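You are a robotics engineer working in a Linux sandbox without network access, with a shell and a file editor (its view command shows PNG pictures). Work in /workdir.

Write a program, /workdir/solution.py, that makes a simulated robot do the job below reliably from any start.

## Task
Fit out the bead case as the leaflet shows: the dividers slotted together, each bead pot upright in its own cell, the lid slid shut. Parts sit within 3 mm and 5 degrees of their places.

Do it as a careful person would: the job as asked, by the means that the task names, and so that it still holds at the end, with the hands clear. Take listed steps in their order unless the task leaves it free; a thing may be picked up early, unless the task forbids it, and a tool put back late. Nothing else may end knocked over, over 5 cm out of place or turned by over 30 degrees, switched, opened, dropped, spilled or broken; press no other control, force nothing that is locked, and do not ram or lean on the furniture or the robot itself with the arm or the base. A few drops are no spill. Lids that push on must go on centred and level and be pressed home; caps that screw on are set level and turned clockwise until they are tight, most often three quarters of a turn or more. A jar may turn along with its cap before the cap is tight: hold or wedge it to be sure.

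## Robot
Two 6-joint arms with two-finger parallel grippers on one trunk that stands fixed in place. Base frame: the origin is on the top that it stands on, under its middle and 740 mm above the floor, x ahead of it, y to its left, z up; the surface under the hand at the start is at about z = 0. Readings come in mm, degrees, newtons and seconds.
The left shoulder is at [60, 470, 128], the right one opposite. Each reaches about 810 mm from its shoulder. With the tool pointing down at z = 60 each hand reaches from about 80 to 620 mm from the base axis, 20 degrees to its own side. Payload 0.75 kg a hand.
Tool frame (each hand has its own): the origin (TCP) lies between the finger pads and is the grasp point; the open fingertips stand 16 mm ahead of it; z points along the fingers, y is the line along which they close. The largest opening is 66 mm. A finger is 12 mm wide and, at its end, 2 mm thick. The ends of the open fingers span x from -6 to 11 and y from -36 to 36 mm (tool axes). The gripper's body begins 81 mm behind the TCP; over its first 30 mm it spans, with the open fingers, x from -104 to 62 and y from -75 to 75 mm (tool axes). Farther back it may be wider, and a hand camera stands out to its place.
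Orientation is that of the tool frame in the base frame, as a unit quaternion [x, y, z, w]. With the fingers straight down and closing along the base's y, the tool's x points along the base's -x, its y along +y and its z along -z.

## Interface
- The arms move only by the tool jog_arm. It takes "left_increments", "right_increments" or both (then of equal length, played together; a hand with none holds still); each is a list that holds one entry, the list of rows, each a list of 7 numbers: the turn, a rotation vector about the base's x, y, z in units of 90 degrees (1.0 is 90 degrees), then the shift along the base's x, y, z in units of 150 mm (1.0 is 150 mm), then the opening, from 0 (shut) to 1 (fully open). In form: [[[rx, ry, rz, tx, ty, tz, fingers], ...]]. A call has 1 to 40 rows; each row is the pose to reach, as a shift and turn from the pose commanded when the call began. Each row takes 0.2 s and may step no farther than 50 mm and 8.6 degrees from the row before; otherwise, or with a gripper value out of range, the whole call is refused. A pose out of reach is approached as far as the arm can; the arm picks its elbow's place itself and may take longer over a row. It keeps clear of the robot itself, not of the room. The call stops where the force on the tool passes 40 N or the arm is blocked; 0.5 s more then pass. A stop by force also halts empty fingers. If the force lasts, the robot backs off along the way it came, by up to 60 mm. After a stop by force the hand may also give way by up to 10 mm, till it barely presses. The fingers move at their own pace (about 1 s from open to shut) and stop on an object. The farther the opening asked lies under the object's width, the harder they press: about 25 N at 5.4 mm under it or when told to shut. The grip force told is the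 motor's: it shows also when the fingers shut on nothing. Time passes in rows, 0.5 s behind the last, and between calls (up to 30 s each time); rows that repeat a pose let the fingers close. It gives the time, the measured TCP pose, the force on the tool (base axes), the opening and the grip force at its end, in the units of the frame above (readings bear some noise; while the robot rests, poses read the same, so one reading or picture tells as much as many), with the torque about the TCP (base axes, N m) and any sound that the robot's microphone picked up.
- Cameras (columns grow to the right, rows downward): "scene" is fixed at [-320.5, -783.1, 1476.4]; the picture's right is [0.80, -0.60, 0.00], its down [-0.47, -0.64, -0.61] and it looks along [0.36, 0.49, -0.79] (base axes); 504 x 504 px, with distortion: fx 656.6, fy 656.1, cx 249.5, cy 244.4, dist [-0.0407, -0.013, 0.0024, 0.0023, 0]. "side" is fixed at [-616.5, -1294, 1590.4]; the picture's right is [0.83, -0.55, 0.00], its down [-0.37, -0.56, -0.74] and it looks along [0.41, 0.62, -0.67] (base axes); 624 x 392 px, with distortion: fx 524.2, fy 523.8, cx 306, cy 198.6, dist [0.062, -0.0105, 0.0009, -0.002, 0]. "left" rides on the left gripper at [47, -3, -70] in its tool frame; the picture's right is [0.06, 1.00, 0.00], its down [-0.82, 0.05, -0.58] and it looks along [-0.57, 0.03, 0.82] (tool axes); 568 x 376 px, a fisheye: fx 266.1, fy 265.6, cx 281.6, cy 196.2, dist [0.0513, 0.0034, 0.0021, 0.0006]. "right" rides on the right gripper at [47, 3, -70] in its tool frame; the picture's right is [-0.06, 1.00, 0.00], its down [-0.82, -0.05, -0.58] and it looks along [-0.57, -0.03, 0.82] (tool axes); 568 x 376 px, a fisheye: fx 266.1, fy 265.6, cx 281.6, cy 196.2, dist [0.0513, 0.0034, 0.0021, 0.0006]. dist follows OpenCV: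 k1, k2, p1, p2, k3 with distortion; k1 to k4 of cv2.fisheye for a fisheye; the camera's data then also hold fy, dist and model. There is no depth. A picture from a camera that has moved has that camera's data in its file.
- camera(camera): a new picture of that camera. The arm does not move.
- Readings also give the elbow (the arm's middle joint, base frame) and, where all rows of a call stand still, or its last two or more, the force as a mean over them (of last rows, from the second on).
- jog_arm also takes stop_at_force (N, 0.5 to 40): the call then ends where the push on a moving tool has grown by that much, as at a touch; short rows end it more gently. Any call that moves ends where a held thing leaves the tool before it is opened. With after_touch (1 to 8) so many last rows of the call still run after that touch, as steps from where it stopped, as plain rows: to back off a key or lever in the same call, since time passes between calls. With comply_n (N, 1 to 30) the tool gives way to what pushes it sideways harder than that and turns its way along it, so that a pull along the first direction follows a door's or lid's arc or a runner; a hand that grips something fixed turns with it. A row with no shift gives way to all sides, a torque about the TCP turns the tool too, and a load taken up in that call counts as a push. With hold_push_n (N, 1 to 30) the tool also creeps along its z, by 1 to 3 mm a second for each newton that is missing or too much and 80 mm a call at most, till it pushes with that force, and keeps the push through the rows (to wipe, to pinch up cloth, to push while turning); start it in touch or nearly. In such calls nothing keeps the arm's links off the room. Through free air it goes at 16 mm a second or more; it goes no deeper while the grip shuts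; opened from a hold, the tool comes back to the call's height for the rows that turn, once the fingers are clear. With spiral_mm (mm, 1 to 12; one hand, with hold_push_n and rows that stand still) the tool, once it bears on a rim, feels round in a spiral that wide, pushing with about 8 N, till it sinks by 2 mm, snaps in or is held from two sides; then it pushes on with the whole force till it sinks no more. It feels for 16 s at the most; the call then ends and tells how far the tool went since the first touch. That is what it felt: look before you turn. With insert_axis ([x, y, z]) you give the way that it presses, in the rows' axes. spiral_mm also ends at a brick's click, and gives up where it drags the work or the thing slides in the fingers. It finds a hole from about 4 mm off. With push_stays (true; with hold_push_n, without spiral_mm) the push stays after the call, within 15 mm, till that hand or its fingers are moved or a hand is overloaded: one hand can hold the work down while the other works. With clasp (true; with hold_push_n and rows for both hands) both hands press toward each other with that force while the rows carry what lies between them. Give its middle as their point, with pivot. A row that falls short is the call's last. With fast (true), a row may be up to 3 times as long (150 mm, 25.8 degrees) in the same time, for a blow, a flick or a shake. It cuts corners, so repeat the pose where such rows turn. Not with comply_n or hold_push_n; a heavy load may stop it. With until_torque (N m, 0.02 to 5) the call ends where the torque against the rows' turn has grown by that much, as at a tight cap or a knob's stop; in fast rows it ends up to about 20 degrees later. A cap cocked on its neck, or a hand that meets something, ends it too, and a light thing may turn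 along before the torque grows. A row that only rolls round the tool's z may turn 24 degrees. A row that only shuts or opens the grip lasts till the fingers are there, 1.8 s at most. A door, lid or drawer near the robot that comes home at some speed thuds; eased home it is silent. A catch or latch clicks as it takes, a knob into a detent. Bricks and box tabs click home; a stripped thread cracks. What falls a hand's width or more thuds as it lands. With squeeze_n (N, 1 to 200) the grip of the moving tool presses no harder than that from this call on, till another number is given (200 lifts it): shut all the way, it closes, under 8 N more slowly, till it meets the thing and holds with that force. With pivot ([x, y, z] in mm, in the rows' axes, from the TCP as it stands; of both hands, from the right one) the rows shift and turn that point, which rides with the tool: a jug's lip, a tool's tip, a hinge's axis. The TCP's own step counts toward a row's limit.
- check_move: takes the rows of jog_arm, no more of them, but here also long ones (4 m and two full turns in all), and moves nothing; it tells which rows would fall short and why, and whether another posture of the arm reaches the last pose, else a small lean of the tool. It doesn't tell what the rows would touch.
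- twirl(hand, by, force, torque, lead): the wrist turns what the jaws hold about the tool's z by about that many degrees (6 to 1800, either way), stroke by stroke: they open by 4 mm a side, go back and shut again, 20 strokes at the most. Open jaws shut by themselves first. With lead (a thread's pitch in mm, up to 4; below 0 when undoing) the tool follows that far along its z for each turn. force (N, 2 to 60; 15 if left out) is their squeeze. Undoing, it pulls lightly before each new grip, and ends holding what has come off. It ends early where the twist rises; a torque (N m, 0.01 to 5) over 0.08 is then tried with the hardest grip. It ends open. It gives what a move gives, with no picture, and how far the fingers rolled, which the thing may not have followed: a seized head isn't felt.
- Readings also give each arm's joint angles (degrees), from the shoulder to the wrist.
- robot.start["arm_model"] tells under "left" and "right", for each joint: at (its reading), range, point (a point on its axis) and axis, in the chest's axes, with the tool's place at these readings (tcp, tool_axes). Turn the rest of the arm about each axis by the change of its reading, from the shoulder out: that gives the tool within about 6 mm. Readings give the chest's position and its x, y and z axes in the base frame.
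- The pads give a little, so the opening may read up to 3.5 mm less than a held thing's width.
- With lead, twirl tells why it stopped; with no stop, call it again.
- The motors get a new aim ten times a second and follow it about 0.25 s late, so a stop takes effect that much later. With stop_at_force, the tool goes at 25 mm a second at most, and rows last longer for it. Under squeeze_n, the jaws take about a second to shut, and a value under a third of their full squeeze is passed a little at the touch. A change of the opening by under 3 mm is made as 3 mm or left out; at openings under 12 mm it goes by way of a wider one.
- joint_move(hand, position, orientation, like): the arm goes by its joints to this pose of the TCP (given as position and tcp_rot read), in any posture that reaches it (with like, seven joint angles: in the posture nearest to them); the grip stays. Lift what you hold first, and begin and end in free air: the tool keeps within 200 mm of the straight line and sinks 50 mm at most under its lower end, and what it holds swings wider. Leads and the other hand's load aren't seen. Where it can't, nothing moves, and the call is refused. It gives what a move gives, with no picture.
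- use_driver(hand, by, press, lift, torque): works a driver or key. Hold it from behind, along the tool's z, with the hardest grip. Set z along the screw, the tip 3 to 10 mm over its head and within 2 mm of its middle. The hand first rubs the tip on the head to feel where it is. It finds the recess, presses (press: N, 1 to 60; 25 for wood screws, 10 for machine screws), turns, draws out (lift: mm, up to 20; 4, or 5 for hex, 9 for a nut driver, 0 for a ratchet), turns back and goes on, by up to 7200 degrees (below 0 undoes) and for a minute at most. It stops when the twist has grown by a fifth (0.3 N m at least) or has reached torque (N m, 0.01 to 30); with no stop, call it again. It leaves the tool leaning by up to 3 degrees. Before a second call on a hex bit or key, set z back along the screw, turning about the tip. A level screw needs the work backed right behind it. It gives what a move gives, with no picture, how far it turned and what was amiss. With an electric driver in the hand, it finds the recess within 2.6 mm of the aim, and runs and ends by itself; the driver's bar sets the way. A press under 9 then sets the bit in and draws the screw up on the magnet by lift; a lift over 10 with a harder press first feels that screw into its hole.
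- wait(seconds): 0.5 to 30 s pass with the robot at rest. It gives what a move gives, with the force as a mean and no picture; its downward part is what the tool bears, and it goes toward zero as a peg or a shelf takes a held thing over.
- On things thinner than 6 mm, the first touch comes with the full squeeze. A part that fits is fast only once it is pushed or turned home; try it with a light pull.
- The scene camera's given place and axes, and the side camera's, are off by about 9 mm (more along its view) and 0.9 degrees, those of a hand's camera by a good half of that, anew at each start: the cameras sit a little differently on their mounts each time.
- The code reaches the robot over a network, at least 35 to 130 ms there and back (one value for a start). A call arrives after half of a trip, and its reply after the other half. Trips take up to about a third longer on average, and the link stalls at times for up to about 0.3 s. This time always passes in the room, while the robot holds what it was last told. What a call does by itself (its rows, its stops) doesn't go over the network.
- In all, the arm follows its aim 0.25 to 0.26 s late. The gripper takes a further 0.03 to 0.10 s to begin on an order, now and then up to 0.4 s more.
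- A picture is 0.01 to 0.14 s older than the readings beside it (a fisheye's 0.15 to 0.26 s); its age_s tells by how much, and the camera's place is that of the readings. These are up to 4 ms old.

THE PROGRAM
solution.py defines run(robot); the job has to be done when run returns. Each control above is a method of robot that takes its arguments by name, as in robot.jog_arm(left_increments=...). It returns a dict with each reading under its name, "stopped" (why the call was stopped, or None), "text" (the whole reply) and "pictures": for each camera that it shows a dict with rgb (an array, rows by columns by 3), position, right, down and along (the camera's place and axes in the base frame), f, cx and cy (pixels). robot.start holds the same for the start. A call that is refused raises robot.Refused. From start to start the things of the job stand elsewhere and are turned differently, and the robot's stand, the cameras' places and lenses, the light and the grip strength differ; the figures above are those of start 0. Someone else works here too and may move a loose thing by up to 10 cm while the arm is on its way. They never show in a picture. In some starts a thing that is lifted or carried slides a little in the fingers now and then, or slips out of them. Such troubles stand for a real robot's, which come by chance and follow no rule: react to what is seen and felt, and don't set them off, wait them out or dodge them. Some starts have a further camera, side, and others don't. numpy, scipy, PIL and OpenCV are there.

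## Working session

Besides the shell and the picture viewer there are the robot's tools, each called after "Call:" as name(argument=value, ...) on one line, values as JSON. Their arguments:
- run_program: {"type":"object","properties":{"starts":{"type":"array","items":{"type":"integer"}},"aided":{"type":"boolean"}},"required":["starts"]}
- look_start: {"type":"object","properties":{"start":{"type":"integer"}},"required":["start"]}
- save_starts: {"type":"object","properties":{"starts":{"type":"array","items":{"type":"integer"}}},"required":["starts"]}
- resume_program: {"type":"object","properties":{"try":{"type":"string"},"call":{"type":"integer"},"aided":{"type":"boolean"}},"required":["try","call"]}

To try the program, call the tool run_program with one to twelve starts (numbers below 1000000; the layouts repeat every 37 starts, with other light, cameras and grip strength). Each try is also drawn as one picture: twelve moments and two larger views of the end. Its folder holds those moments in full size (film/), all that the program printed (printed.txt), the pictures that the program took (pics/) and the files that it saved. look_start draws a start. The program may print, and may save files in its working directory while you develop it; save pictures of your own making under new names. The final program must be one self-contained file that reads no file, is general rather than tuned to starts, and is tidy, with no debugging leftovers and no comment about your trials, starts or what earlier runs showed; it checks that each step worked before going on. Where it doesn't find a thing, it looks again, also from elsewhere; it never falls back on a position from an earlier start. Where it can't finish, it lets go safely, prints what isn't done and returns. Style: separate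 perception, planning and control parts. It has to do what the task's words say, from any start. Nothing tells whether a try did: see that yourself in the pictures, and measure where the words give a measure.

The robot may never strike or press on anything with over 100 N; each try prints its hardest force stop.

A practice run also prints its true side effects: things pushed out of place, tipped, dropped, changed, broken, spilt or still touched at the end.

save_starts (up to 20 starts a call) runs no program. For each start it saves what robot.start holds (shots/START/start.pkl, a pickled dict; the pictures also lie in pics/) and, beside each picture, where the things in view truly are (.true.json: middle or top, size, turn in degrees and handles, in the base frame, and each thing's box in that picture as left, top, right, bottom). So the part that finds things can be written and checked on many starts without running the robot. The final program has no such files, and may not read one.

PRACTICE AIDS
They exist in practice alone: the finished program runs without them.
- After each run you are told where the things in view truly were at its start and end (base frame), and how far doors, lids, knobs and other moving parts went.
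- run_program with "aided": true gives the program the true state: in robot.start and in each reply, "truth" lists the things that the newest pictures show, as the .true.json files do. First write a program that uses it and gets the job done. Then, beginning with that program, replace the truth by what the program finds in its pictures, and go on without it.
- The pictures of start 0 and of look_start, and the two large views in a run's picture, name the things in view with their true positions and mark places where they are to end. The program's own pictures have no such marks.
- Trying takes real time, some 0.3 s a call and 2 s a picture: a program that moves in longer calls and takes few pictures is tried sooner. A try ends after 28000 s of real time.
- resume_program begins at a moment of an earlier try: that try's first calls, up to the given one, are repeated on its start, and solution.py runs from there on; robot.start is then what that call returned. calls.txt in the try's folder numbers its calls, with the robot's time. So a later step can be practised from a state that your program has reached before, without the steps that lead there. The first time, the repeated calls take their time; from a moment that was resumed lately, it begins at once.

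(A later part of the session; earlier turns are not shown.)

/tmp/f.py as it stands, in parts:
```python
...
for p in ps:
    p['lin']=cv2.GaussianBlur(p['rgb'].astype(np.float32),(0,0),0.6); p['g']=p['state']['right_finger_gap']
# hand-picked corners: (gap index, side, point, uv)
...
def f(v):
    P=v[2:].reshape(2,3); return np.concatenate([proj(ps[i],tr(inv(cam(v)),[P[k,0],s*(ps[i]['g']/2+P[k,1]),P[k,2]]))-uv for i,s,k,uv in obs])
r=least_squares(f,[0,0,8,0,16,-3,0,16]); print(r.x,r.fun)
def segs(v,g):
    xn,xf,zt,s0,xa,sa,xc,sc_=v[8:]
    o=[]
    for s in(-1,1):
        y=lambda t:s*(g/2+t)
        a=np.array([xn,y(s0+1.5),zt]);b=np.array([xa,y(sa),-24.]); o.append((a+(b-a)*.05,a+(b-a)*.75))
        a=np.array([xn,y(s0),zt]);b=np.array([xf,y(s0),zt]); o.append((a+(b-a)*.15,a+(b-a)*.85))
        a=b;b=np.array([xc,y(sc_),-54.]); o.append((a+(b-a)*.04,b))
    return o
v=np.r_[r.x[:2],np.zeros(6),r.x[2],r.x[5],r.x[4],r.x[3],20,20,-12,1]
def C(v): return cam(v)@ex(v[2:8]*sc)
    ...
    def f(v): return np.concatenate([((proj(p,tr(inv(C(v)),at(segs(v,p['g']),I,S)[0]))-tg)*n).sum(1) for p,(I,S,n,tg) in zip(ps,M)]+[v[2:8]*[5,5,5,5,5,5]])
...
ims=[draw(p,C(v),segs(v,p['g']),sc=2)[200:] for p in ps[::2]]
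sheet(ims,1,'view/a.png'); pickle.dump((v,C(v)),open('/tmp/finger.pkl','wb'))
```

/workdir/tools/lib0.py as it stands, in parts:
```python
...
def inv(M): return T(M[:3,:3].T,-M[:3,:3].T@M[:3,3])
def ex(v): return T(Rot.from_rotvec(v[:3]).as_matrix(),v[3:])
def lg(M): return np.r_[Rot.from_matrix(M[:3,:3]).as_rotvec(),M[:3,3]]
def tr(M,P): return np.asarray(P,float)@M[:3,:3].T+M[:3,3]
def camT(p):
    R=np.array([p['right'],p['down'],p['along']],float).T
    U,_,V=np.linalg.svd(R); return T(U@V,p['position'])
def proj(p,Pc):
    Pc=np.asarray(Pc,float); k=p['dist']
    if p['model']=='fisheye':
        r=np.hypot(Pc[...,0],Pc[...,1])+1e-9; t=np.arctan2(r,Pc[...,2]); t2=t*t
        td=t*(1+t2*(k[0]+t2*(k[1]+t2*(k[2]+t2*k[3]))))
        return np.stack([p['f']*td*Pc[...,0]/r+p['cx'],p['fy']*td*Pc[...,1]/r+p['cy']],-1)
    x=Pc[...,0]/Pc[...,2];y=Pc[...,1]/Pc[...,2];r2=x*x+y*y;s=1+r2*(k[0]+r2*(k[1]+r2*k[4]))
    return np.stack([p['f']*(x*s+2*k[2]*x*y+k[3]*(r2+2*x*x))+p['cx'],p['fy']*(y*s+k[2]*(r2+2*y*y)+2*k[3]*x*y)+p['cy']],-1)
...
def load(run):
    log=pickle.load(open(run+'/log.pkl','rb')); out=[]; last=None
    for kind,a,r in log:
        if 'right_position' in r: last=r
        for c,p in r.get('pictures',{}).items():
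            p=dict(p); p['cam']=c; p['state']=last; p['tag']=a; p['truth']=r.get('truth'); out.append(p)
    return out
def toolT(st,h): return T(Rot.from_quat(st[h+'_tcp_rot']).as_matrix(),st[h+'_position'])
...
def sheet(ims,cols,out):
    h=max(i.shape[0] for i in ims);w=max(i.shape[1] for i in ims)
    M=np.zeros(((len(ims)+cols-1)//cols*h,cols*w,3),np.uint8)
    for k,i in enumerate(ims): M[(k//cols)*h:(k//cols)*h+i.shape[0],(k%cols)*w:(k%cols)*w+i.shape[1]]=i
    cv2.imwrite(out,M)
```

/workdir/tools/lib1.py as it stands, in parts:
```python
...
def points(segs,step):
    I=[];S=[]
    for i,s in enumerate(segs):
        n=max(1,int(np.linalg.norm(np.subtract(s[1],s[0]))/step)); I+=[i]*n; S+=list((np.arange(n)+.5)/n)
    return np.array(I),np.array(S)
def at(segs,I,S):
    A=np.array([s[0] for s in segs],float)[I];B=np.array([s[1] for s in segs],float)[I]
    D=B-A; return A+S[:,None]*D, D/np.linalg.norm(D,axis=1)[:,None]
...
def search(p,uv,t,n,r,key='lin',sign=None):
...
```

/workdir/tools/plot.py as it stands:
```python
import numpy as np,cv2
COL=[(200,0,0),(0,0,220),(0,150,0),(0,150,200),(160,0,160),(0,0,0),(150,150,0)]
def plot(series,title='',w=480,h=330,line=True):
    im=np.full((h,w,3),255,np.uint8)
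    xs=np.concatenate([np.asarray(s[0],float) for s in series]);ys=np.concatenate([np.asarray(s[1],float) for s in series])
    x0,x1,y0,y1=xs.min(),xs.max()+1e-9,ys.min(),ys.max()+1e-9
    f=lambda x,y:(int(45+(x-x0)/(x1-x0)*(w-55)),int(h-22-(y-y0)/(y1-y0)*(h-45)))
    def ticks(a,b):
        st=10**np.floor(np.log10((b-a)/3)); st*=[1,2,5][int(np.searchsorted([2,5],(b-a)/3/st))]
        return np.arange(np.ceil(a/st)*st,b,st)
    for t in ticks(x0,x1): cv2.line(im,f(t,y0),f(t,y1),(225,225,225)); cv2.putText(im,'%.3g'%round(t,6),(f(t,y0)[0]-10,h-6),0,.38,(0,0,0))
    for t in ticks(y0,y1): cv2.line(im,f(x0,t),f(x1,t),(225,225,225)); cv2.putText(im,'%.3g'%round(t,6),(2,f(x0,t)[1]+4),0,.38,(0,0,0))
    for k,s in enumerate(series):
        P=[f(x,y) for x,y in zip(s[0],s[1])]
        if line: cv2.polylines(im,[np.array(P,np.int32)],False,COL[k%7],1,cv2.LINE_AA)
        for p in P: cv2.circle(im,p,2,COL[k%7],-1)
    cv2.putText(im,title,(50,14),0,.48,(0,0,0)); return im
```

```bash
cd /workdir; cat > /tmp/f2.py <<'E'
import sys; sys.path.insert(0,'tools')
from lib1 import *
np.set_printoptions(precision=2,suppress=True,linewidth=200)
sc=np.array([np.pi/180]*3+[1]*3)
v,_=pickle.load(open('/tmp/finger.pkl','rb'))
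src=open('/tmp/f.py').read(); exec(src[src.index('def segs'):src.index('v=np.r_[r.x')])
K={(8,'right'):[-0.03,0.23,0.48,-2.61,0.91,2.26],(8,'left'):[0.34,1.23,-1.53,3.03,2.13,-3.7],(0,'right'):[-0.19,0.75,0.03,-1.6,4.97,-6.07],(0,'left'):[0.2,1.3,-1.66,-0.19,3.93,-0.94],(3,'right'):[0.04,1.03,-1.35,1.2,4.67,-1.96],(3,'left'):[-0.37,-0.69,0.53,-0.74,2.05,-2.37]}
for (s,h),k in K.items():
    ps=[p for p in load(f'runs/008_start{s}') if p['cam']==h][1:]
    p=dict(ps[0]); p['lin']=cv2.GaussianBlur(np.percentile([q['rgb'] for q in ps],75,axis=0).astype(np.float32),(0,0),0.6); g=np.median([q['state'][h+'_finger_gap'] for q in ps])
    X0=inv(toolT(p['state'],h))@camT(p); X=X0@ex(np.array(k)*sc); u=np.zeros(6); sg=segs(v,g); I,S=points(sg,1.); P,D=at(sg,I,S)
    for rad in(20,10,5,2,1.5):
        C=ex(u*sc)@X; uv=proj(p,tr(inv(C),P)); t=proj(p,tr(inv(C),P+D*.1))-uv; t/=np.linalg.norm(t,axis=1)[:,None]; n=np.c_[-t[:,1],t[:,0]]
        off,st=search(p,uv,t,n,rad); ok=(uv[:,1]<370)&(st>.2); tg=uv+off[:,None]*n
        r=least_squares(lambda u:np.r_[((proj(p,tr(inv(ex(u*sc)@X),P))-tg)*n).sum(1)[ok],u*[1,1,.1,.1,.1,.1]],u,loss='cauchy',f_scale=rad/5); u=r.x
    print(s,h,g,'finger-vs-kin',u,'res %.2f'%np.median(abs(r.fun)),'nominal',lg(X0)/sc,'true-nominal',lg(inv(X0)@ex(u*sc)@X)/sc)
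E
python3 /tmp/f2.py
```

```text
8 right 66.0 finger-vs-kin [ 0.14  0.08 -0.51 -1.56 -0.28 -0.29] res 0.04 nominal [-26.88 -28.54  90.24  47.66   4.28 -70.56] true-nominal [ 0.04  0.4  -0.02 -3.03  2.48  2.93]
8 left 66.0 finger-vs-kin [-0.2  -0.12  1.49 -0.72  0.1  -1.09] res 0.05 nominal [-28.05 -26.45  83.64  47.56  -2.22 -70.25] true-nominal [ 0.2   0.53 -0.2   4.09  3.24 -4.13]
0 right 66.0 finger-vs-kin [ 0.38  0.1   0.49 -1.58 -0.01  0.94] res 0.05 nominal [-26.98 -28.54  90.3   46.24   4.13 -70.8 ] true-nominal [-0.11  0.15  0.21 -0.59  5.84 -4.38]
0 left 66.0 finger-vs-kin [-0.16 -0.35  1.37 -0.04 -0.16 -1.66] res 0.07 nominal [-27.91 -26.39  83.7   47.88  -3.25 -70.05] true-nominal [-0.17  0.62 -0.46  0.56  4.36 -2.31]
3 right 66.1 finger-vs-kin [ 0.08 -0.05  1.53 -0.18 -1.39 -0.7 ] res 0.06 nominal [-26.88 -28.45  90.23  46.15   3.79 -70.6 ] true-nominal [-0.02  0.09 -0.14  1.08  5.26 -2.34]
3 left 66.1 finger-vs-kin [-0.27  0.01 -1.06 -0.46 -0.21 -0.9 ] res 0.05 nominal [-28.01 -26.37  83.56  46.38  -2.22 -70.23] true-nominal [-0.38  0.15 -0.18 -2.18  2.94 -2.84]
```

```bash
cd /workdir; cat > /tmp/f3.py <<'E'
import sys; sys.path.insert(0,'tools')
from lib1 import *
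np.set_printoptions(precision=2,suppress=True,linewidth=200)
sc=np.array([np.pi/180]*3+[1]*3)
for run in('008_start8','005_start8'):
  ps=[p for p in load('runs/'+run) if p['cam']=='right']
  for p in ps[:12]:
    X0=inv(toolT(p['state'],'right'))@camT(p); print(lg(X0)/sc,p['position'],p['right'],p['age_s'], p['state']['right_position'])
E
python3 /tmp/f3.py
```

```text
[-26.96 -28.51  90.28  48.34   1.66 -70.87] [230.7 -73.2 331.8] [ 0.05  1.   -0.02] 0.189 [278.2, -75.9, 260.4]
[-26.88 -28.54  90.24  47.66   4.28 -70.56] [344.  -64.1 213.5] [-0.91 -0.42  0.01] 0.195 [327.9, -26.5, 138.7]
[-26.77 -28.61  90.2   46.79   4.22 -70.9 ] [290.2  15.7 261.6] [-0.3  -0.95 -0.  ] 0.217 [272.2, 23.0, 178.8]
[-26.92 -28.51  90.24  46.11   3.85 -70.65] [355.3  29.7 222.3] [ 0.17 -0.98  0.06] 0.213 [323.0, 20.6, 144.8]
[-26.86 -28.57  90.28  47.27   4.27 -70.65] [355.1 -21.6 210.3] [-0.65 -0.76 -0.01] 0.218 [326.2, 6.4, 135.3]
[-26.84 -28.55  90.24  48.11   4.12 -70.33] [300.4 -31.6 255.6] [-0.89 -0.46 -0.09] 0.19 [304.2, -20.5, 171.1]
[-26.88 -28.58  90.27  47.71   4.75 -70.86] [ 313.8 -148.6  198.1] [-0.91 -0.39 -0.16] 0.209 [299.7, -87.3, 140.1]
[-26.92 -28.63  90.15  48.62   3.37 -70.58] [ 261.7 -108.   197.3] [-0.91  0.4   0.1 ] 0.214 [278.3, -55.3, 131.7]
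[-26.87 -28.66  90.21  47.57   4.2  -70.89] [298.5 -93.7 266.4] [-0.73 -0.66 -0.18] 0.205 [292.7, -63.9, 186.5]
[-26.81 -28.55  90.29  48.5    3.32 -71.09] [ 291.9 -142.8  242.7] [-0.93  0.35  0.12] 0.219 [305.1, -86.7, 178.7]
[-26.91 -28.57  90.21  47.03   3.94 -71.56] [312.7 -33.1 334.5] [-0.17 -0.97 -0.17] 0.198 [298.7, -15.4, 251.8]
[-26.93 -28.54  90.26  49.13   3.29 -70.26] [ 314.8 -126.3  281.8] [-0.84  0.46  0.3 ] 0.216 [310.3, -85.8, 206.3]
[-26.96 -28.51  90.28  48.34   1.66 -70.87] [230.7 -73.2 331.8] [ 0.05  1.   -0.02] 0.189 [278.2, -75.9, 260.4]
[-26.84 -28.5   90.26  46.01   2.13 -70.68] [ 300.1 -453.2  226. ] [ 1.   -0.06  0.01] 0.205 [298.4, -500.1, 155.9]
[-26.93 -28.54  90.26  45.81   1.83 -70.51] [ 299.3 -453.5  225.8] [ 1.   -0.06  0.01] 0.195 [298.0, -500.1, 155.8]
[-26.89 -28.49  90.26  46.21   1.97 -70.55] [ 299.3 -452.7  225.8] [ 1.   -0.06  0.01] 0.204 [297.7, -499.6, 155.7]
[-26.78 -28.5   90.22  46.21   1.97 -70.58] [ 299.  -452.9  225.7] [ 1.   -0.06  0.01] 0.213 [297.4, -500.0, 155.7]
[-26.88 -28.54  90.22  46.31   1.96 -70.51] [ 299.2 -453.   225.6] [ 1.   -0.06  0.01] 0.199 [297.7, -500.1, 155.6]
[-26.86 -28.42  90.21  46.11   1.77 -70.65] [ 298.8 -453.3  225.7] [ 1.   -0.06  0.01] 0.198 [297.3, -500.4, 155.7]
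[-26.94 -28.51  90.27  48.08   1.42 -71.24] [ 228.7 -257.1  118.3] [0.05 1.   0.03] 0.202 [298.4, -257.3, 68.0]
[-26.81 -28.57  90.27  47.81   1.7  -70.6 ] [ 268.7 -255.2  128.3] [0.05 1.   0.03] 0.188 [328.4, -255.5, 67.4]
[-26.88 -28.57  90.15  48.32   1.69 -70.36] [ 352.2 -256.1  150.4] [0.07 1.   0.  ] 0.197 [388.2, -257.2, 73.0]
[-26.91 -28.39  90.16  48.45   1.71 -70.21] [ 375.6 -254.7  164.1] [ 0.06  1.   -0.01] 0.206 [397.7, -255.7, 81.7]
[-26.98 -28.55  90.21  48.66   1.76 -69.91] [ 412.4 -255.6  164.9] [ 0.07  1.   -0.01] 0.206 [427.2, -256.2, 81.0]
```

```bash
mkdir -p /workdir/src && cd /workdir && cat > src/00_head.py <<'E'
"""Fit out the bead case: slot the dividers in, set the nine pots, slide the lid shut.

Parts of this file: geometry, models, perception, planning, control, the job.
Lengths are in mm and angles in degrees. Poses are 4 x 4 matrices in a world frame
that is level with the table and lies close to the robot's base frame.
"""
import itertools
import math

import cv2
import numpy as np
from scipy.optimize import linear_sum_assignment
from scipy.spatial.transform import Rotation
E
cat > src/10_geometry.py <<'E'
# ======================================================================================
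# Geometry
# ======================================================================================


def shift(x=0.0, y=0.0, z=0.0):
    pose = np.eye(4)
    pose[:3, 3] = x, y, z
    return pose


def twist(v):
    """The pose for a rotation vector v[:3] and a shift v[3:]."""
    pose = shift(*v[3:])
    pose[:3, :3] = cv2.Rodrigues(np.radians(np.array(v[:3], float)))[0]
    return pose


def untwist(pose):
    r = pose[:3, :3]
    sine = np.array([r[2, 1] - r[1, 2], r[0, 2] - r[2, 0], r[1, 0] - r[0, 1]]) / 2
    size, cosine = math.sqrt(sine @ sine), (r.trace() - 1) / 2
    if cosine < -0.9:
        return np.r_[Rotation.from_matrix(r).as_rotvec(degrees=True), pose[:3, 3]]
    scale = math.atan2(size, cosine) / size if size > 1e-9 else 1.0
    return np.concatenate([np.degrees(sine * scale), pose[:3, 3]])


def turn(x=0.0, y=0.0, z=0.0):
    return twist((x, y, z, 0, 0, 0))


def inverse(pose):
    result = np.eye(4)
    result[:3, :3] = pose[:3, :3].T
    result[:3, 3] = -pose[:3, :3].T @ pose[:3, 3]
    return result


def apply(pose, points):
    return np.asarray(points, float) @ pose[:3, :3].T + pose[:3, 3]


def unit(v):
    return v / (np.linalg.norm(v, axis=-1, keepdims=True) + 1e-12)


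def between(a, b, share):
    """The pose that lies a share of the straight way from a to b."""
    return a @ twist(untwist(inverse(a) @ b) * share)


def apart(a, b):
    """Distance and angle between two poses."""
    v = untwist(inverse(a) @ b)
    return float(np.linalg.norm(v[3:])), float(np.linalg.norm(v[:3]))


def heading(pose):
    return math.degrees(math.atan2(pose[1, 0], pose[0, 0]))


def lean(pose):
    """The angle between a pose's z axis and the vertical."""
    return math.degrees(math.acos(np.clip(pose[2, 2], -1, 1)))


def downward(yaw=0.0, pitch=0.0, roll=0.0):
    """A tool that points down; at yaw 0 it closes along y and its camera looks along +x."""
    return turn(z=yaw) @ turn(y=180 + pitch) @ turn(x=roll)
E
cat > src/20_arm.py <<'E'
# ======================================================================================
# Models: the arm
# ======================================================================================

JOINTS = [0, 1, 3, 4, 5, 6]
UPPER_ARM = (59.55, 300.0)
FOREARM = 300.0
WRIST_TO_TCP = 199.75
FULL_GAP = 66.0


def about_y(angle):
    c, s = math.cos(angle), math.sin(angle)
    return np.array([[c, 0, s], [0, 1, 0], [-s, 0, c]])


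def about_z(angle):
    c, s = math.cos(angle), math.sin(angle)
    return np.array([[c, -s, 0], [s, c, 0], [0, 0, 1]])


class Arm:
    """Nominal kinematics of one arm, in the base frame."""

    def __init__(self, side, start):
        model = start["arm_model"][side]
        self.shoulder = np.add(model["point"][1], start["chest position"])
        self.limits = np.array(model["range"])[JOINTS]
        self.sign = math.copysign(1, model["axis"][0][2])

    def links(self, q):
        """Elbow, wrist, the forearm's rotation and the tool's pose."""
        a = np.radians(q)
        upper = about_z(self.sign * a[0]) @ about_y(a[1])
        fore = upper @ about_y(a[2])
        elbow = self.shoulder + upper @ (UPPER_ARM[0], 0, UPPER_ARM[1])
        wrist = elbow + FOREARM * fore[:, 2]
        tool = np.eye(4)
        tool[:3, :3] = fore @ about_z(self.sign * a[3]) @ about_y(a[4]) @ about_z(self.sign * a[5])
        tool[:3, 3] = wrist + WRIST_TO_TCP * tool[:3, 2]
        return elbow, wrist, fore, tool

    def forward(self, q):
        return self.links(q)[3]

    def solve(self, tool):
        """Joint angles with the elbow up and the wrist unflipped; None if out of reach."""
        x, y, z = tool[:3, 3] - WRIST_TO_TCP * tool[:3, 2] - self.shoulder
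        upper, kink = math.hypot(*UPPER_ARM), math.atan2(*UPPER_ARM)
        cosine = (x * x + y * y + z * z - upper ** 2 - FOREARM ** 2) / (2 * upper * FOREARM)
        if abs(cosine) >= 1:
            return None
        bend, swing = math.acos(cosine), math.atan2(y, x)
        lift = (math.atan2(math.hypot(x, y), z) - kink
                - math.atan2(FOREARM * math.sin(bend), upper + FOREARM * cosine))
        m = (about_z(swing) @ about_y(lift + bend + kink)).T @ tool[:3, :3]
        return np.degrees([self.sign * swing, lift, bend + kink,
                           self.sign * math.atan2(m[1, 2], m[0, 2]),
                           math.acos(np.clip(m[2, 2], -1, 1)),
                           self.sign * math.atan2(m[2, 1], -m[2, 0])])

    def loads(self, q):
        """Rough moments of the arm's own weight about its joints, in N m."""
        elbow, wrist, fore, tool = self.links(q)
        hand = wrist + 90 * tool[:3, 2]
        out = about_z(math.radians(self.sign * q[0]))[:, 0]
        bend_axis = (fore @ about_z(math.radians(self.sign * q[3])))[:, 1]
        at_wrist = np.array([wrist[1] - hand[1], hand[0] - wrist[0], 0]) * 9
        at_elbow = (9 * (hand - elbow) + 4 * (wrist - elbow)) @ out
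        at_shoulder = at_elbow + 21 * (elbow - self.shoulder) @ out
        return np.array([0, at_shoulder, at_elbow, self.sign * at_wrist @ fore[:, 2],
                         at_wrist @ bend_axis, 0]) / 1000
E
cat > src/60_control.py <<'E'
# ======================================================================================
# Control
# ======================================================================================

FRICTION_BAND = np.array([0.65, 1.6, 1.0, 0.5, 0.5, 0.9])
ROW_SHIFT, ROW_TURN, MOST_ROWS = 48.0, 8.3, 40


class Trouble(Exception):
    """A step did not go as planned."""


class Drive:
    """Moves one arm in the space of its joint readings and makes up for joint friction."""

    def __init__(self, link, side):
        self.link, self.side = link, side
        self.arm = Arm(side, link.robot.start)
        self.aim = self.arm.forward(self.q)
        self.opening = min(self.gap, FULL_GAP)
        self.sag = np.zeros(6)
        self.lead = FRICTION_BAND / 2

    @property
    def gap(self):
        return self.link.reply[self.side + "_finger_gap"]

    @property
    def q(self):
        """Joint angles, refined by the finer reading of the tool's position."""
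        q = np.array(self.link.reply[self.side + "_joint angles"])[JOINTS]
        here = self.arm.forward(q)[:3, 3]
        jac = np.array([self.arm.forward(q + d)[:3, 3] - here for d in np.eye(6) * 0.01]).T / 0.01
        miss = self.link.reply[self.side + "_position"] - here
        return q + jac.T @ np.linalg.solve(jac @ jac.T + 4 * np.eye(3), miss)

    def play(self, aims, **options):
        """Sends commanded joint vectors as rows; False if the robot cut them short."""
        poses, last = [], self.aim
        for q in aims:
            pose = self.arm.forward(q)
            distance, angle = apart(last, pose)
            count = max(1, math.ceil(distance / ROW_SHIFT), math.ceil(angle / ROW_TURN))
            poses += [between(last, pose, (k + 1) / count) for k in range(count)]
            last = pose
        while poses:
            chunk = [poses.pop(0)]
            while poses and len(chunk) < MOST_ROWS and apart(self.aim, poses[0])[1] < 170:
                chunk.append(poses.pop(0))
            rows = [[*untwist(p @ inverse(self.aim))[:3] / 90, *(p - self.aim)[:3, 3] / 150,
                     self.opening / FULL_GAP] for p in chunk]
            reply = self.link.call("jog_arm", **{self.side + "_increments": [rows]}, **options)
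            if reply["stopped"] or any("out of reach" in key for key in reply):
                self.aim = self.arm.forward(self.q)
                return False
            self.aim = chunk[-1]
        return True

    def follow(self, path, learn=True, **options):
        """Leads each joint by half its friction band, then rests the aim inside the band."""
        path = np.array([self.q, *path])
        last = len(path) - 1
        ways = [np.clip((path[min(k + 1, last)] - path[max(k - 2, 0)]) / 0.1, -1, 1)
                for k in range(1, last + 1)]
        aims = [q + self.sag + way * self.lead for q, way in zip(path[1:], ways)]
        done = self.play(aims + [aims[-1], path[-1] + self.sag], **options)
        if done and learn:
            miss = np.clip(path[-1] - self.q, -1.5, 1.5) * np.abs(ways[-1])
            self.sag += miss * (0.6, 0.6, 0.6, 0.4, 0.4, 0.5)
            self.lead = np.clip(self.lead + 0.25 * miss * ways[-1], 0.05, 1.5 * FRICTION_BAND)
        return done


class Link:
    """The line to the robot; keeps its newest readings."""

    def __init__(self, robot):
        self.robot, self.reply = robot, robot.start

    def call(self, name, **arguments):
        self.reply = getattr(self.robot, name)(**arguments)
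        return self.reply
E
cat > exp/rec.py <<'E'
import pickle as _pk
class Rec:
    def __init__(s,robot): s._r=robot; s.start=robot.start; s.Refused=robot.Refused; s.log=[('start',None,robot.start)]
    def __getattr__(s,n):
        def f(**k):
            try: r=getattr(s._r,n)(**k)
            except s.Refused as e: s.log.append((n,k,{'refused':str(e)})); raise
            s.log.append((n,k,r)); return r
        return f
    def save(s): _pk.dump(s.log,open('log.pkl','wb'))
E
cat > exp/ctl.py <<'E'
def run(robot):
    robot=Rec(robot); np.set_printoptions(precision=2,suppress=True,linewidth=200)
    link=Link(robot); R=Drive(link,'right'); L=Drive(link,'left'); rng=np.random.default_rng(0); data=[]
    def line(d,goal,step=35,tag=''):
        a=d.arm.forward(d.q); dist,ang=apart(a,goal); n=max(1,math.ceil(dist/step),math.ceil(ang/6))
        q0=d.q; q1=d.arm.solve(goal); sh=(np.arange(1,n+2)/(n+1)) if n>1 else np.array([1.]); sh=sh*sh*(3-2*sh)*.5+sh*.5
        d.follow([d.arm.solve(between(a,goal,s)) for s in sh] if dist<80 and ang<20 else [q0+(q1-q0)*s for s in sh])
        e=d.arm.forward(d.q)[:3,3]-goal[:3,3]; data.append((tag,q0,q1,d.q,e,d.sag.copy(),d.lead.copy()))
        print(tag,'err',e,'dq',d.q-q1,'mv',q1-q0,'sag',d.sag,'lead',d.lead)
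    try:
        for d,y in((L,430),(R,-150)):
            g=shift(330,y,280)@downward()
            r=link.call('joint_move',hand=d.side,position=list(g[:3,3]),orientation=list(Rotation.from_matrix(g[:3,:3]).as_quat()),like=list(np.insert(d.arm.solve(g),2,0)))
            print('joint_move',r['time'],r['text'][:200],d.q-d.arm.solve(g)); d.aim=g
        for k in range(12):
            g=shift(rng.uniform(250,420),rng.uniform(-280,-10),140)@downward(rng.choice([0,90,180-45]))
            line(R,g,tag='travel')
            line(R,g,tag='fix')
            line(R,shift(z=-25)@g,8,tag='down')
            for j in range(3): line(R,shift(z=-25)@g,8,tag='fix%d'%j)
            q=R.q; link.call('wait',seconds=4); print('drift',R.q-q,R.arm.forward(R.q)[:3,3]-R.arm.forward(q)[:3,3])
            for j in range(3): line(R,shift(z=-30-5*j)@g,8,tag='step%d'%j)
    finally: robot.save(); _pk.dump(data,open('data.pkl','wb'))
E
cat src/00_head.py src/10_geometry.py src/20_arm.py src/60_control.py exp/rec.py exp/ctl.py > solution.py; python3 -c "
import solution as s,pickle,numpy as np
d=pickle.load(open('shots/8/start.pkl','rb'))
for h in('left','right'):
    a=s.Arm(h,d); q=np.array(d[h+'_joint angles'])[s.JOINTS]; print(a.sign,a.forward(q)[:3,3],d[h+'_position'],a.solve(a.forward(q))-q,a.loads(q))
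"
```

```text
-1.0 [353.34023884 222.12377213 234.93552889] [353.8, 222.0, 235.3] [ 0.00000000e+00  1.42108547e-14 -1.42108547e-14  7.03687544e-16
  1.42108547e-14 -7.10542736e-15] [ 0.00000000e+00  5.74737494e+00  3.87729377e+00  3.21344185e-17
 -1.83767402e-02  0.00000000e+00]
1.0 [278.07628384 -75.60694923 260.17715906] [278.2, -75.9, 260.4] [ 0.00000000e+00 -7.10542736e-15  0.00000000e+00  1.83186799e-15
  0.00000000e+00 -7.10542736e-15] [ 0.00000000e+00  7.21439354e+00  3.76078432e+00 -1.31944894e-03
 -1.83764187e-02  0.00000000e+00]
```

Call:
run_program(starts=[8,3], aided=true)

```text
start 8: the program ran to its end; ended at 230 s after 122 calls; force stops 0; side effects: none; picture: runs/010_start8/film.png
truly, at the start (base frame, mm): long divider middle [367.0, -255.0, 26.0], turned -90.0 degrees; long divider middle [399.0, -255.0, 26.0], turned -90.0 degrees; short divider middle [431.0, -255.0, 26.0], turned -90.0 degrees; short divider middle [463.0, -255.0, 26.0], turned -90.0 degrees; red bead pot middle [331.0, 161.0, 32.0], turned 158.0 degrees; orange bead pot middle [122.0, 207.0, 18.0], turned -87.0 degrees; yellow bead pot middle [458.0, 261.0, 32.0], turned -172.0 degrees; green bead pot middle [179.0, 389.0, 18.0], turned -173.0 degrees; teal bead pot middle [313.0, 280.0, 32.0], turned -102.0 degrees; blue bead pot middle [205.0, 134.0, 32.0], turned 25.0 degrees; purple bead pot middle [466.0, 17.0, 32.0], turned -91.0 degrees; pink bead pot middle [358.0, 341.0, 32.0], turned 25.0 degrees; white bead pot middle [461.0, 350.0, 32.0], turned 2.0 degrees; sliding lid middle [257.0, -255.0, 31.0], turned -90.0 degrees; wooden bead case middle [305.0, -10.0, 41.0], turned -90.0 degrees; green project board middle [325.0, -40.0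, 11.0], turned -90.0 degrees
truly, at the end (base frame, mm): long divider middle [367.0, -255.0, 26.0], turned -90.0 degrees; long divider middle [399.0, -255.0, 26.0], turned -90.0 degrees; short divider middle [431.0, -255.0, 26.0], turned -90.0 degrees; short divider middle [463.0, -255.0, 26.0], turned -90.0 degrees; red bead pot middle [331.0, 161.0, 32.0], turned 158.0 degrees; orange bead pot middle [122.0, 207.0, 18.0], turned -87.0 degrees; yellow bead pot middle [458.0, 261.0, 32.0], turned -172.0 degrees; green bead pot middle [179.0, 389.0, 18.0], turned -173.0 degrees; teal bead pot middle [313.0, 280.0, 32.0], turned -102.0 degrees; blue bead pot middle [205.0, 134.0, 32.0], turned 25.0 degrees; purple bead pot middle [466.0, 17.0, 32.0], turned -91.0 degrees; pink bead pot middle [358.0, 341.0, 32.0], turned 25.0 degrees; white bead pot middle [461.0, 350.0, 32.0], turned 2.0 degrees; sliding lid middle [257.0, -255.0, 31.0], turned -90.0 degrees; green project board middle [325.0, -40.0, 11.0], turned -90.0 degrees; wooden bead case middle [305.0, -10.0, 41.0], turned -90.0 degrees
0.02] sag [ 0.05 -0.99 -0.48  0.03  0.09  0.  ] lead [0.24 0.44 0.42 0.16 0.16 0.42]
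drift [ 0.02 -0.02  0.09  0.01 -0.    0.  ] [-0.3  -0.21 -0.31]
step0 err [-0.31 -0.06  0.48] dq [ 0.02 -0.05 -0.    0.02  0.06 -0.02] mv [ 0.01  0.12  0.65 -0.01 -0.7   0.02] sag [ 0.05 -0.96 -0.48  0.03  0.06  0.01] lead [0.24 0.46 0.42 0.16 0.18 0.42]
step1 err [-0.19 -0.43 -0.03] dq [ 0.03 -0.08  0.16 -0.08 -0.03 -0.02] mv [-0.02  0.16  0.76 -0.02 -0.94  0.02] sag [ 0.05 -0.91 -0.57  0.03  0.07  0.01] lead [0.25 0.48 0.38 0.15 0.17 0.42]
step2 err [ 0.29  0.14 -0.31] dq [ 0.01  0.03  0.02 -0.09 -0.1  -0.02] mv [-0.03  0.21  0.58  0.08 -0.83  0.02] sag [ 0.04 -0.92 -0.58  0.06  0.11  0.01] lead [0.25 0.47 0.38 0.17 0.15 0.42]
travel err [-0.2   0.42 -3.92] dq [ 0.01  0.4   0.11  0.11 -0.17 -0.11] mv [-10.93 -12.11  12.65   0.09  -0.48 -10.89] sag [ 0.04 -1.16 -0.65  0.05  0.18  0.06] lead [0.25 0.57 0.35 0.17 0.11 0.39]
fix err [ 0.66  0.18 -1.92] dq [-0.01  0.2   0.05 -0.1  -0.21  0.29] mv [-0.01 -0.4  -0.11 -0.11  0.17  0.11] sag [ 0.04 -1.28 -0.68  0.09  0.26 -0.08] lead [0.25 0.62 0.36 0.14 0.16 0.32]
down err [-0.65 -0.14  3.09] dq [ 0.01 -0.21 -0.26  0.1   0.5  -0.01] mv [ 0.01  0.63  3.45  0.1  -4.12 -0.29] sag [ 0.04 -1.16 -0.52  0.07  0.06 -0.08] lead [0.25 0.67 0.43 0.13 0.28 0.32]
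fix0 err [-0.46 -0.84  0.12] dq [-0.02 -0.05  0.06 -0.01  0.19 -0.01] mv [-0.01  0.21  0.26 -0.1  -0.5   0.01] sag [ 0.04 -1.13 -0.56  0.07 -0.01 -0.08] lead [0.25 0.69 0.41 0.13 0.33 0.32]
fix1 err [-0.14 -0.32  0.51] dq [-0.01 -0.06 -0.01 -0.    0.11 -0.01] mv [ 0.02  0.05 -0.06  0.01 -0.19  0.01] sag [ 0.04 -1.11 -0.56  0.07 -0.06 -0.08] lead [0.25 0.69 0.41 0.13 0.36 0.32]
fix2 err [0.14 0.06 0.42] dq [-0.01 -0.04 -0.02 -0.   -0.01 -0.01] mv [ 0.01  0.06  0.01  0.   -0.11  0.01] sag [ 0.04 -1.09 -0.55  0.07 -0.05 -0.08] lead [0.25 0.69 0.41 0.13 0.36 0.32]
drift [ 0.01 -0.   -0.07  0.01  0.12  0.  ] [-0.18  0.02  0.4 ]
step0 err [-0.42 -0.6   0.39] dq [-0.01 -0.21  0.26 -0.   -0.12 -0.01] mv [-0.01  0.25  0.73 -0.01 -0.96  0.01] sag [ 0.04 -0.97 -0.71  0.07 -0.01 -0.08] lead [0.25 0.75 0.34 0.13 0.33 0.32]
step1 err [0.08 0.28 0.61] dq [ 0.01  0.01 -0.14  0.01  0.11  0.09] mv [ 0.01  0.43  0.35  0.   -0.72  0.01] sag [ 0.04 -0.98 -0.63  0.07 -0.05 -0.08] lead [0.25 0.74 0.38 0.13 0.36 0.32]
step2 err [-0.05  0.44 -0.09] dq [ 0.03 -0.04  0.09  0.02 -0.2  -0.01] mv [-0.01  0.22  0.74 -0.01 -0.94 -0.09] sag [ 0.04 -0.95 -0.68  0.07  0.03 -0.08] lead [0.25 0.75 0.36 0.13 0.3  0.32]

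start 3: the program ran to its end; ended at 228 s after 122 calls; force stops 0; side effects: none; picture: runs/010_start3/film.png
truly, at the start (base frame, mm): long divider middle [367.0, -255.0, 26.0], turned -90.0 degrees; long divider middle [399.0, -255.0, 26.0], turned -90.0 degrees; short divider middle [431.0, -255.0, 26.0], turned -90.0 degrees; short divider middle [463.0, -255.0, 26.0], turned -90.0 degrees; red bead pot middle [366.0, 155.0, 32.0], turned -155.0 degrees; orange bead pot middle [167.0, 303.0, 32.0], turned -164.0 degrees; yellow bead pot middle [432.0, 348.0, 32.0], turned 68.0 degrees; green bead pot middle [275.0, 352.0, 32.0], turned 36.0 degrees; teal bead pot middle [362.0, 335.0, 32.0], turned 35.0 degrees; blue bead pot middle [205.0, 401.0, 18.0], turned 176.0 degrees; purple bead pot middle [449.0, -43.0, 32.0], turned 25.0 degrees; pink bead pot middle [477.0, 243.0, 32.0], turned 132.0 degrees; white bead pot middle [281.0, 249.0, 32.0], turned -54.0 degrees; sliding lid middle [257.0, -255.0, 31.0], turned -90.0 degrees; wooden bead case middle [305.0, -10.0, 41.0], turned -90.0 degrees; green project board middle [325.0, -40.0, 11.0], turned -90.0 degrees
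truly, at the end (base frame, mm): long divider middle [367.0, -255.0, 26.0], turned -90.0 degrees; long divider middle [399.0, -255.0, 26.0], turned -90.0 degrees; short divider middle [431.0, -255.0, 26.0], turned -90.0 degrees; short divider middle [463.0, -255.0, 26.0], turned -90.0 degrees; red bead pot middle [366.0, 155.0, 32.0], turned -155.0 degrees; orange bead pot middle [167.0, 303.0, 32.0], turned -164.0 degrees; yellow bead pot middle [432.0, 348.0, 32.0], turned 68.0 degrees; green bead pot middle [275.0, 352.0, 32.0], turned 36.0 degrees; teal bead pot middle [362.0, 335.0, 32.0], turned 35.0 degrees; blue bead pot middle [205.0, 401.0, 18.0], turned 176.0 degrees; purple bead pot middle [450.0, 56.0, 32.0], turned 15.0 degrees; pink bead pot middle [477.0, 243.0, 32.0], turned 132.0 degrees; white bead pot middle [281.0, 249.0, 32.0], turned -54.0 degrees; sliding lid middle [257.0, -255.0, 31.0], turned -90.0 degrees; green project board middle [325.0, -40.0, 11.0], turned -90.0 degrees; wooden bead case middle [305.0, -10.0, 41.0], turned -90.0 degrees
2  0.03] sag [-0.06 -1.32 -0.45  0.08 -0.05  0.09] lead [0.29 0.82 0.36 0.13 0.05 0.21]
drift [-0.01 -0.03  0.08 -0.    0.    0.  ] [-0.1  -0.3  -0.11]
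step0 err [0.57 0.35 1.19] dq [-0.04 -0.01 -0.21 -0.    0.07  0.07] mv [ 0.01  0.04  1.1  -0.01 -0.89 -0.07] sag [-0.06 -1.32 -0.33  0.08 -0.07  0.06] lead [0.29 0.82 0.41 0.13 0.07 0.22]
step1 err [-1.11 -1.63 -0.6 ] dq [-0.02 -0.09  0.27  0.1   0.27 -0.03] mv [ 0.04  0.12  0.97  0.   -0.94 -0.07] sag [-0.05 -1.27 -0.49  0.08 -0.18  0.08] lead [0.29 0.84 0.34 0.13 0.14 0.21]
step2 err [ 0.58  0.28 -0.01] dq [-0.04  0.05 -0.08 -0.   -0.07 -0.03] mv [ 0.02  0.22  0.46 -0.1  -1.13  0.03] sag [-0.05 -1.3  -0.44  0.08 -0.15  0.08] lead [0.3  0.83 0.36 0.13 0.12 0.21]
travel err [1.55 0.39 0.98] dq [-0.15 -0.08 -0.06  0.09 -0.3   0.08] mv [-10.88 -12.13  12.74   0.    -0.51 -10.88] sag [ 0.04 -1.25 -0.41  0.08 -0.03  0.04] lead [0.26 0.81 0.38 0.13 0.05 0.23]
fix err [-0.13 -1.01 -0.3 ] dq [-0.11 -0.14  0.28  0.1  -0.09 -0.02] mv [ 0.15  0.08  0.06 -0.09  0.3  -0.08] sag [ 0.11 -1.18 -0.51  0.05  0.    0.04] lead [0.29 0.83 0.35 0.15 0.07 0.23]
down err [-0.02 -0.33 -0.12] dq [-0.07 -0.01  0.04  0.12  0.03 -0.02] mv [ 0.11  0.97  3.22 -0.1  -4.24  0.02] sag [ 0.13 -1.18 -0.53  0.03 -0.01  0.04] lead [0.29 0.83 0.34 0.16 0.08 0.23]
fix0 err [-0.15 -0.64  0.02] dq [ 0.09 -0.03  0.05 -0.3   0.1  -0.02] mv [ 0.07  0.01 -0.04 -0.12 -0.03  0.02] sag [ 0.09 -1.18 -0.55  0.15 -0.02  0.05] lead [0.28 0.83 0.34 0.08 0.08 0.23]
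fix1 err [-0.32  0.73  0.1 ] dq [ 0.05 -0.08  0.11  0.09 -0.23 -0.02] mv [-0.09  0.03 -0.05  0.3  -0.1   0.02] sag [ 0.06 -1.16 -0.58  0.11  0.07  0.05] lead [0.29 0.83 0.35 0.06 0.05 0.23]
fix2 err [-1.14 -0.01  0.11] dq [ 0.07 -0.06  0.07  0.09  0.13  0.08] mv [-0.05  0.08 -0.11 -0.09  0.23  0.02] sag [ 0.04 -1.14 -0.62  0.08  0.02  0.04] lead [0.29 0.84 0.37 0.08 0.05 0.23]
drift [ 0.01 -0.03 -0.03  0.   -0.01  0.  ] [0.09 0.19 0.39]
step0 err [-0.93  0.2   0.59] dq [ 0.06 -0.09  0.04  0.09  0.09  0.08] mv [-0.07  0.29  0.6  -0.09 -0.96 -0.08] sag [ 0.01 -1.08 -0.64  0.05 -0.01  0.01] lead [0.3  0.86 0.36 0.1  0.07 0.25]
step1 err [-0.45  0.5   1.  ] dq [ 0.05 -0.01 -0.18  0.08  0.22 -0.02] mv [-0.06  0.32  0.58 -0.09 -0.93 -0.08] sag [-0.   -1.07 -0.53  0.01 -0.1   0.01] lead [0.3  0.87 0.4  0.11 0.13 0.24]
step2 err [-0.45  0.6  -0.92] dq [ 0.05  0.12 -0.01  0.09 -0.05 -0.12] mv [-0.05  0.24  0.78 -0.08 -1.05  0.02] sag [-0.02 -1.14 -0.53 -0.01 -0.08  0.02] lead [0.31 0.84 0.41 0.13 0.11 0.24]
```

```bash
cd /workdir; python3 - <<'E'
import pickle,numpy as np
np.set_printoptions(precision=2,suppress=True,linewidth=200)
for s in(8,3):
    d=pickle.load(open(f'runs/010_start{s}/data.pkl','rb'))
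    for tag in 'travel fix down fix0 fix1 fix2 step0 step1 step2'.split():
        e=np.array([x[4] for x in d if x[0]==tag]); dq=np.array([x[3]-x[2] for x in d if x[0]==tag]); print(s,tag,'rms',np.sqrt((e**2).mean(0)),'max',abs(e).max(0),'dq',np.sqrt((dq**2).mean(0)))
E
head -c 1500 runs/010_start8/printed.txt; ls runs/010_start8; head -5 runs/010_start8/calls.txt | cut -c1-200
```

```text
8 travel rms [0.82 0.9  3.28] max [1.62 1.83 9.12] dq [0.14 0.38 0.22 0.14 0.22 0.13]
8 fix rms [0.8  0.94 1.1 ] max [1.47 2.02 1.92] dq [0.08 0.19 0.2  0.13 0.24 0.15]
8 down rms [1.1  0.68 2.05] max [2.17 1.37 5.58] dq [0.07 0.3  0.24 0.11 0.25 0.12]
8 fix0 rms [0.51 0.68 0.64] max [1.36 1.62 1.13] dq [0.06 0.13 0.13 0.09 0.12 0.05]
8 fix1 rms [0.56 0.66 0.95] max [1.33 1.47 2.31] dq [0.03 0.13 0.12 0.06 0.2  0.14]
8 fix2 rms [0.52 0.48 0.51] max [0.9  0.84 1.33] dq [0.04 0.03 0.07 0.06 0.19 0.04]
8 step0 rms [0.53 0.69 1.01] max [0.89 1.23 1.72] dq [0.03 0.14 0.19 0.09 0.18 0.04]
8 step1 rms [0.57 0.74 0.42] max [1.74 1.76 0.61] dq [0.04 0.09 0.18 0.08 0.13 0.06]
8 step2 rms [0.43 0.48 0.42] max [0.99 0.96 0.89] dq [0.04 0.1  0.15 0.09 0.17 0.02]
3 travel rms [1.33 0.84 3.68] max [2.36 1.93 8.09] dq [0.12 0.48 0.29 0.1  0.24 0.17]
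3 fix rms [1.03 1.35 1.74] max [1.88 2.63 3.72] dq [0.08 0.19 0.27 0.1  0.28 0.14]
3 down rms [0.85 0.65 2.25] max [1.75 1.77 5.83] dq [0.07 0.34 0.26 0.08 0.21 0.12]
3 fix0 rms [0.58 0.72 1.11] max [1.46 1.49 2.62] dq [0.05 0.11 0.19 0.14 0.18 0.16]
3 fix1 rms [0.47 0.69 0.73] max [0.86 1.36 1.67] dq [0.04 0.1  0.15 0.09 0.16 0.07]
3 fix2 rms [0.55 0.81 0.76] max [1.14 1.45 1.48] dq [0.04 0.08 0.17 0.06 0.13 0.1 ]
3 step0 rms [0.56 1.   1.07] max [1.18 2.01 2.18] dq [0.04 0.18 0.22 0.1  0.18 0.12]
3 step1 rms [0.51 0.82 0.92] max [1.11 1.63 1.8 ] dq [0.04 0.19 0.25 0.13 0.22 0.1 ]
3 step2 rms [0.48 0.91 0.78] max [0.77 2.07 1.99] dq [0.04 0.12 0.24 0.07 0.11 0.1 ]
joint_move 1.5 time: 1.5
left_position: [332.6, 428.7, 275.3]
left_tcp_rot: [-0.003, 1.0, 0.002, -0.007]
left_ft_force: [5.6, -0.8, 3.4]
left_torque: [-0.03, -0.09, 0.07]
left_finger_gap: 66.0
left_gripper_force: 0. [ 0.26  0.92  0.06 -0.1  -0.14  0.46]
joint_move 2.5 time: 2.5
left_position: [332.3, 428.7, 275.1]
left_tcp_rot: [-0.002, 1.0, 0.002, -0.008]
left_ft_force: [5.6, -1.6, 3.3]
left_torque: [0.0, -0.09, 0.08]
left_finger_gap: 66.0
left_gripper_force: 0.0
 [-0.13  1.98 -0.42  0.2   0.41  0.38]
travel err [ 0.   -1.83 -9.12] dq [-0.19  1.02  0.41 -0.01 -0.19 -0.17] mv [ -8.33  -6.23  33.37  -0.2  -29.11  -8.83] sag [ 0.12 -0.61 -0.25  0.    0.08  0.08] lead [0.28 1.05 0.4  0.25 0.2  0.41]
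fix err [-1.41 -1.12 -1.2 ] dq [-0.02 -0.15  0.44  0.07 -0.09 -0.07] mv [ 0.19 -1.02 -0.41  0.01  0.19  0.17] sag [ 0.13 -0.52 -0.51 -0.    0.11  0.12] lead [0.28 1.02 0.51 0.25 0.23 0.43]
down err [-0.7  -0.14 -5.58] dq [ 0.01  0.93 -0.18  0.09  0.37 -0.07] mv [ 0.02  1.49  2.68 -0.07 -4.37  0.07] sag [ 0.13 -1.08 -0.4  -0.01 -0.03  0.13] lead [0.28 0.78 0.55 0.25 0.32 0.43]
fix0 err [-0.29 -1.    0.9 ] dq [-0.02 -0.31  0.25 -0.13 -0.1  -0.07] mv [-0.01 -0.93  0.18 -0.09 -0.37  0.07] sag [ 0.13 -0.9  -0.55  0.03  0.01  0.15] lead [0.28 0.71 0.49 0.23 0.29 0.43]
fix1 err [-0.3  -0.05 -1.12] dq [ 0.03  0.26 -0.14 -0.    0.26  0.23] mv [ 0.02  0.31 -0.25  0.13  0.1   0.07] sag [ 0.13 -1.05 -0.47  0.03 -0.1   0.07] lead [0.28 0.64 0.45 0.23 0.23 0.41]
fix2 err [0.   0.84 0.1 ] dq [ 0.04calls.txt
data.pkl
film
film.png
log.pkl
pics
printed.txt
solution.py
1 1.5 s joint_move
2 2.5 s joint_move
3 4.8 s jog_arm
4 6.0 s jog_arm
5 8.1 s jog_arm
```

```bash
cd /workdir; cat > /tmp/c.py <<'E'
import pickle,numpy as np,sys; sys.path.insert(0,'tools'); sys.path.insert(0,'.')
from plot import *; from lib0 import sheet; import solution as S
ims=[]
for s in(8,3):
    d=pickle.load(open(f'runs/010_start{s}/data.pkl','rb')); log=pickle.load(open(f'runs/010_start{s}/log.pkl','rb')); A=S.Arm('right',log[0][2])
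    sag=np.zeros(6);lead=S.FRICTION_BAND/2; X=[];Y=[];Ld=[];W=[]
    for tag,q0,q1,q,e,s2,l2 in d:
        way=np.clip((q1-q0)/.1,-1,1); X.append(q-q0); Y.append(q1+sag+way*lead-q); Ld.append(A.loads(q)); W.append(way); sag,lead=s2,l2
    X,Y,Ld,W=map(np.array,(X,Y,Ld,W))
    for j in (0,1,2,4):
        ims.append(plot([(np.arcsinh(X[:,j]*3),Y[:,j])],f's{s} j{j} aim-q vs asinh(3 moved)',w=420,h=300,line=False))
    for j in (1,2):
        u=X[:,j]>.15;v=X[:,j]<-.15
        ims.append(plot([(Ld[u,j],Y[u,j]),(Ld[v,j],Y[v,j])],f's{s} j{j} vs load',w=420,h=300,line=False))
    for j in (3,5): ims.append(plot([(np.arcsinh(X[:,j]*3),Y[:,j])],f's{s} j{j} aim-q vs asinh(3 moved)',w=420,h=300,line=False))
sheet(ims,4,'view/a.png')
E
python3 /tmp/c.py
```

```text
(no output)
```

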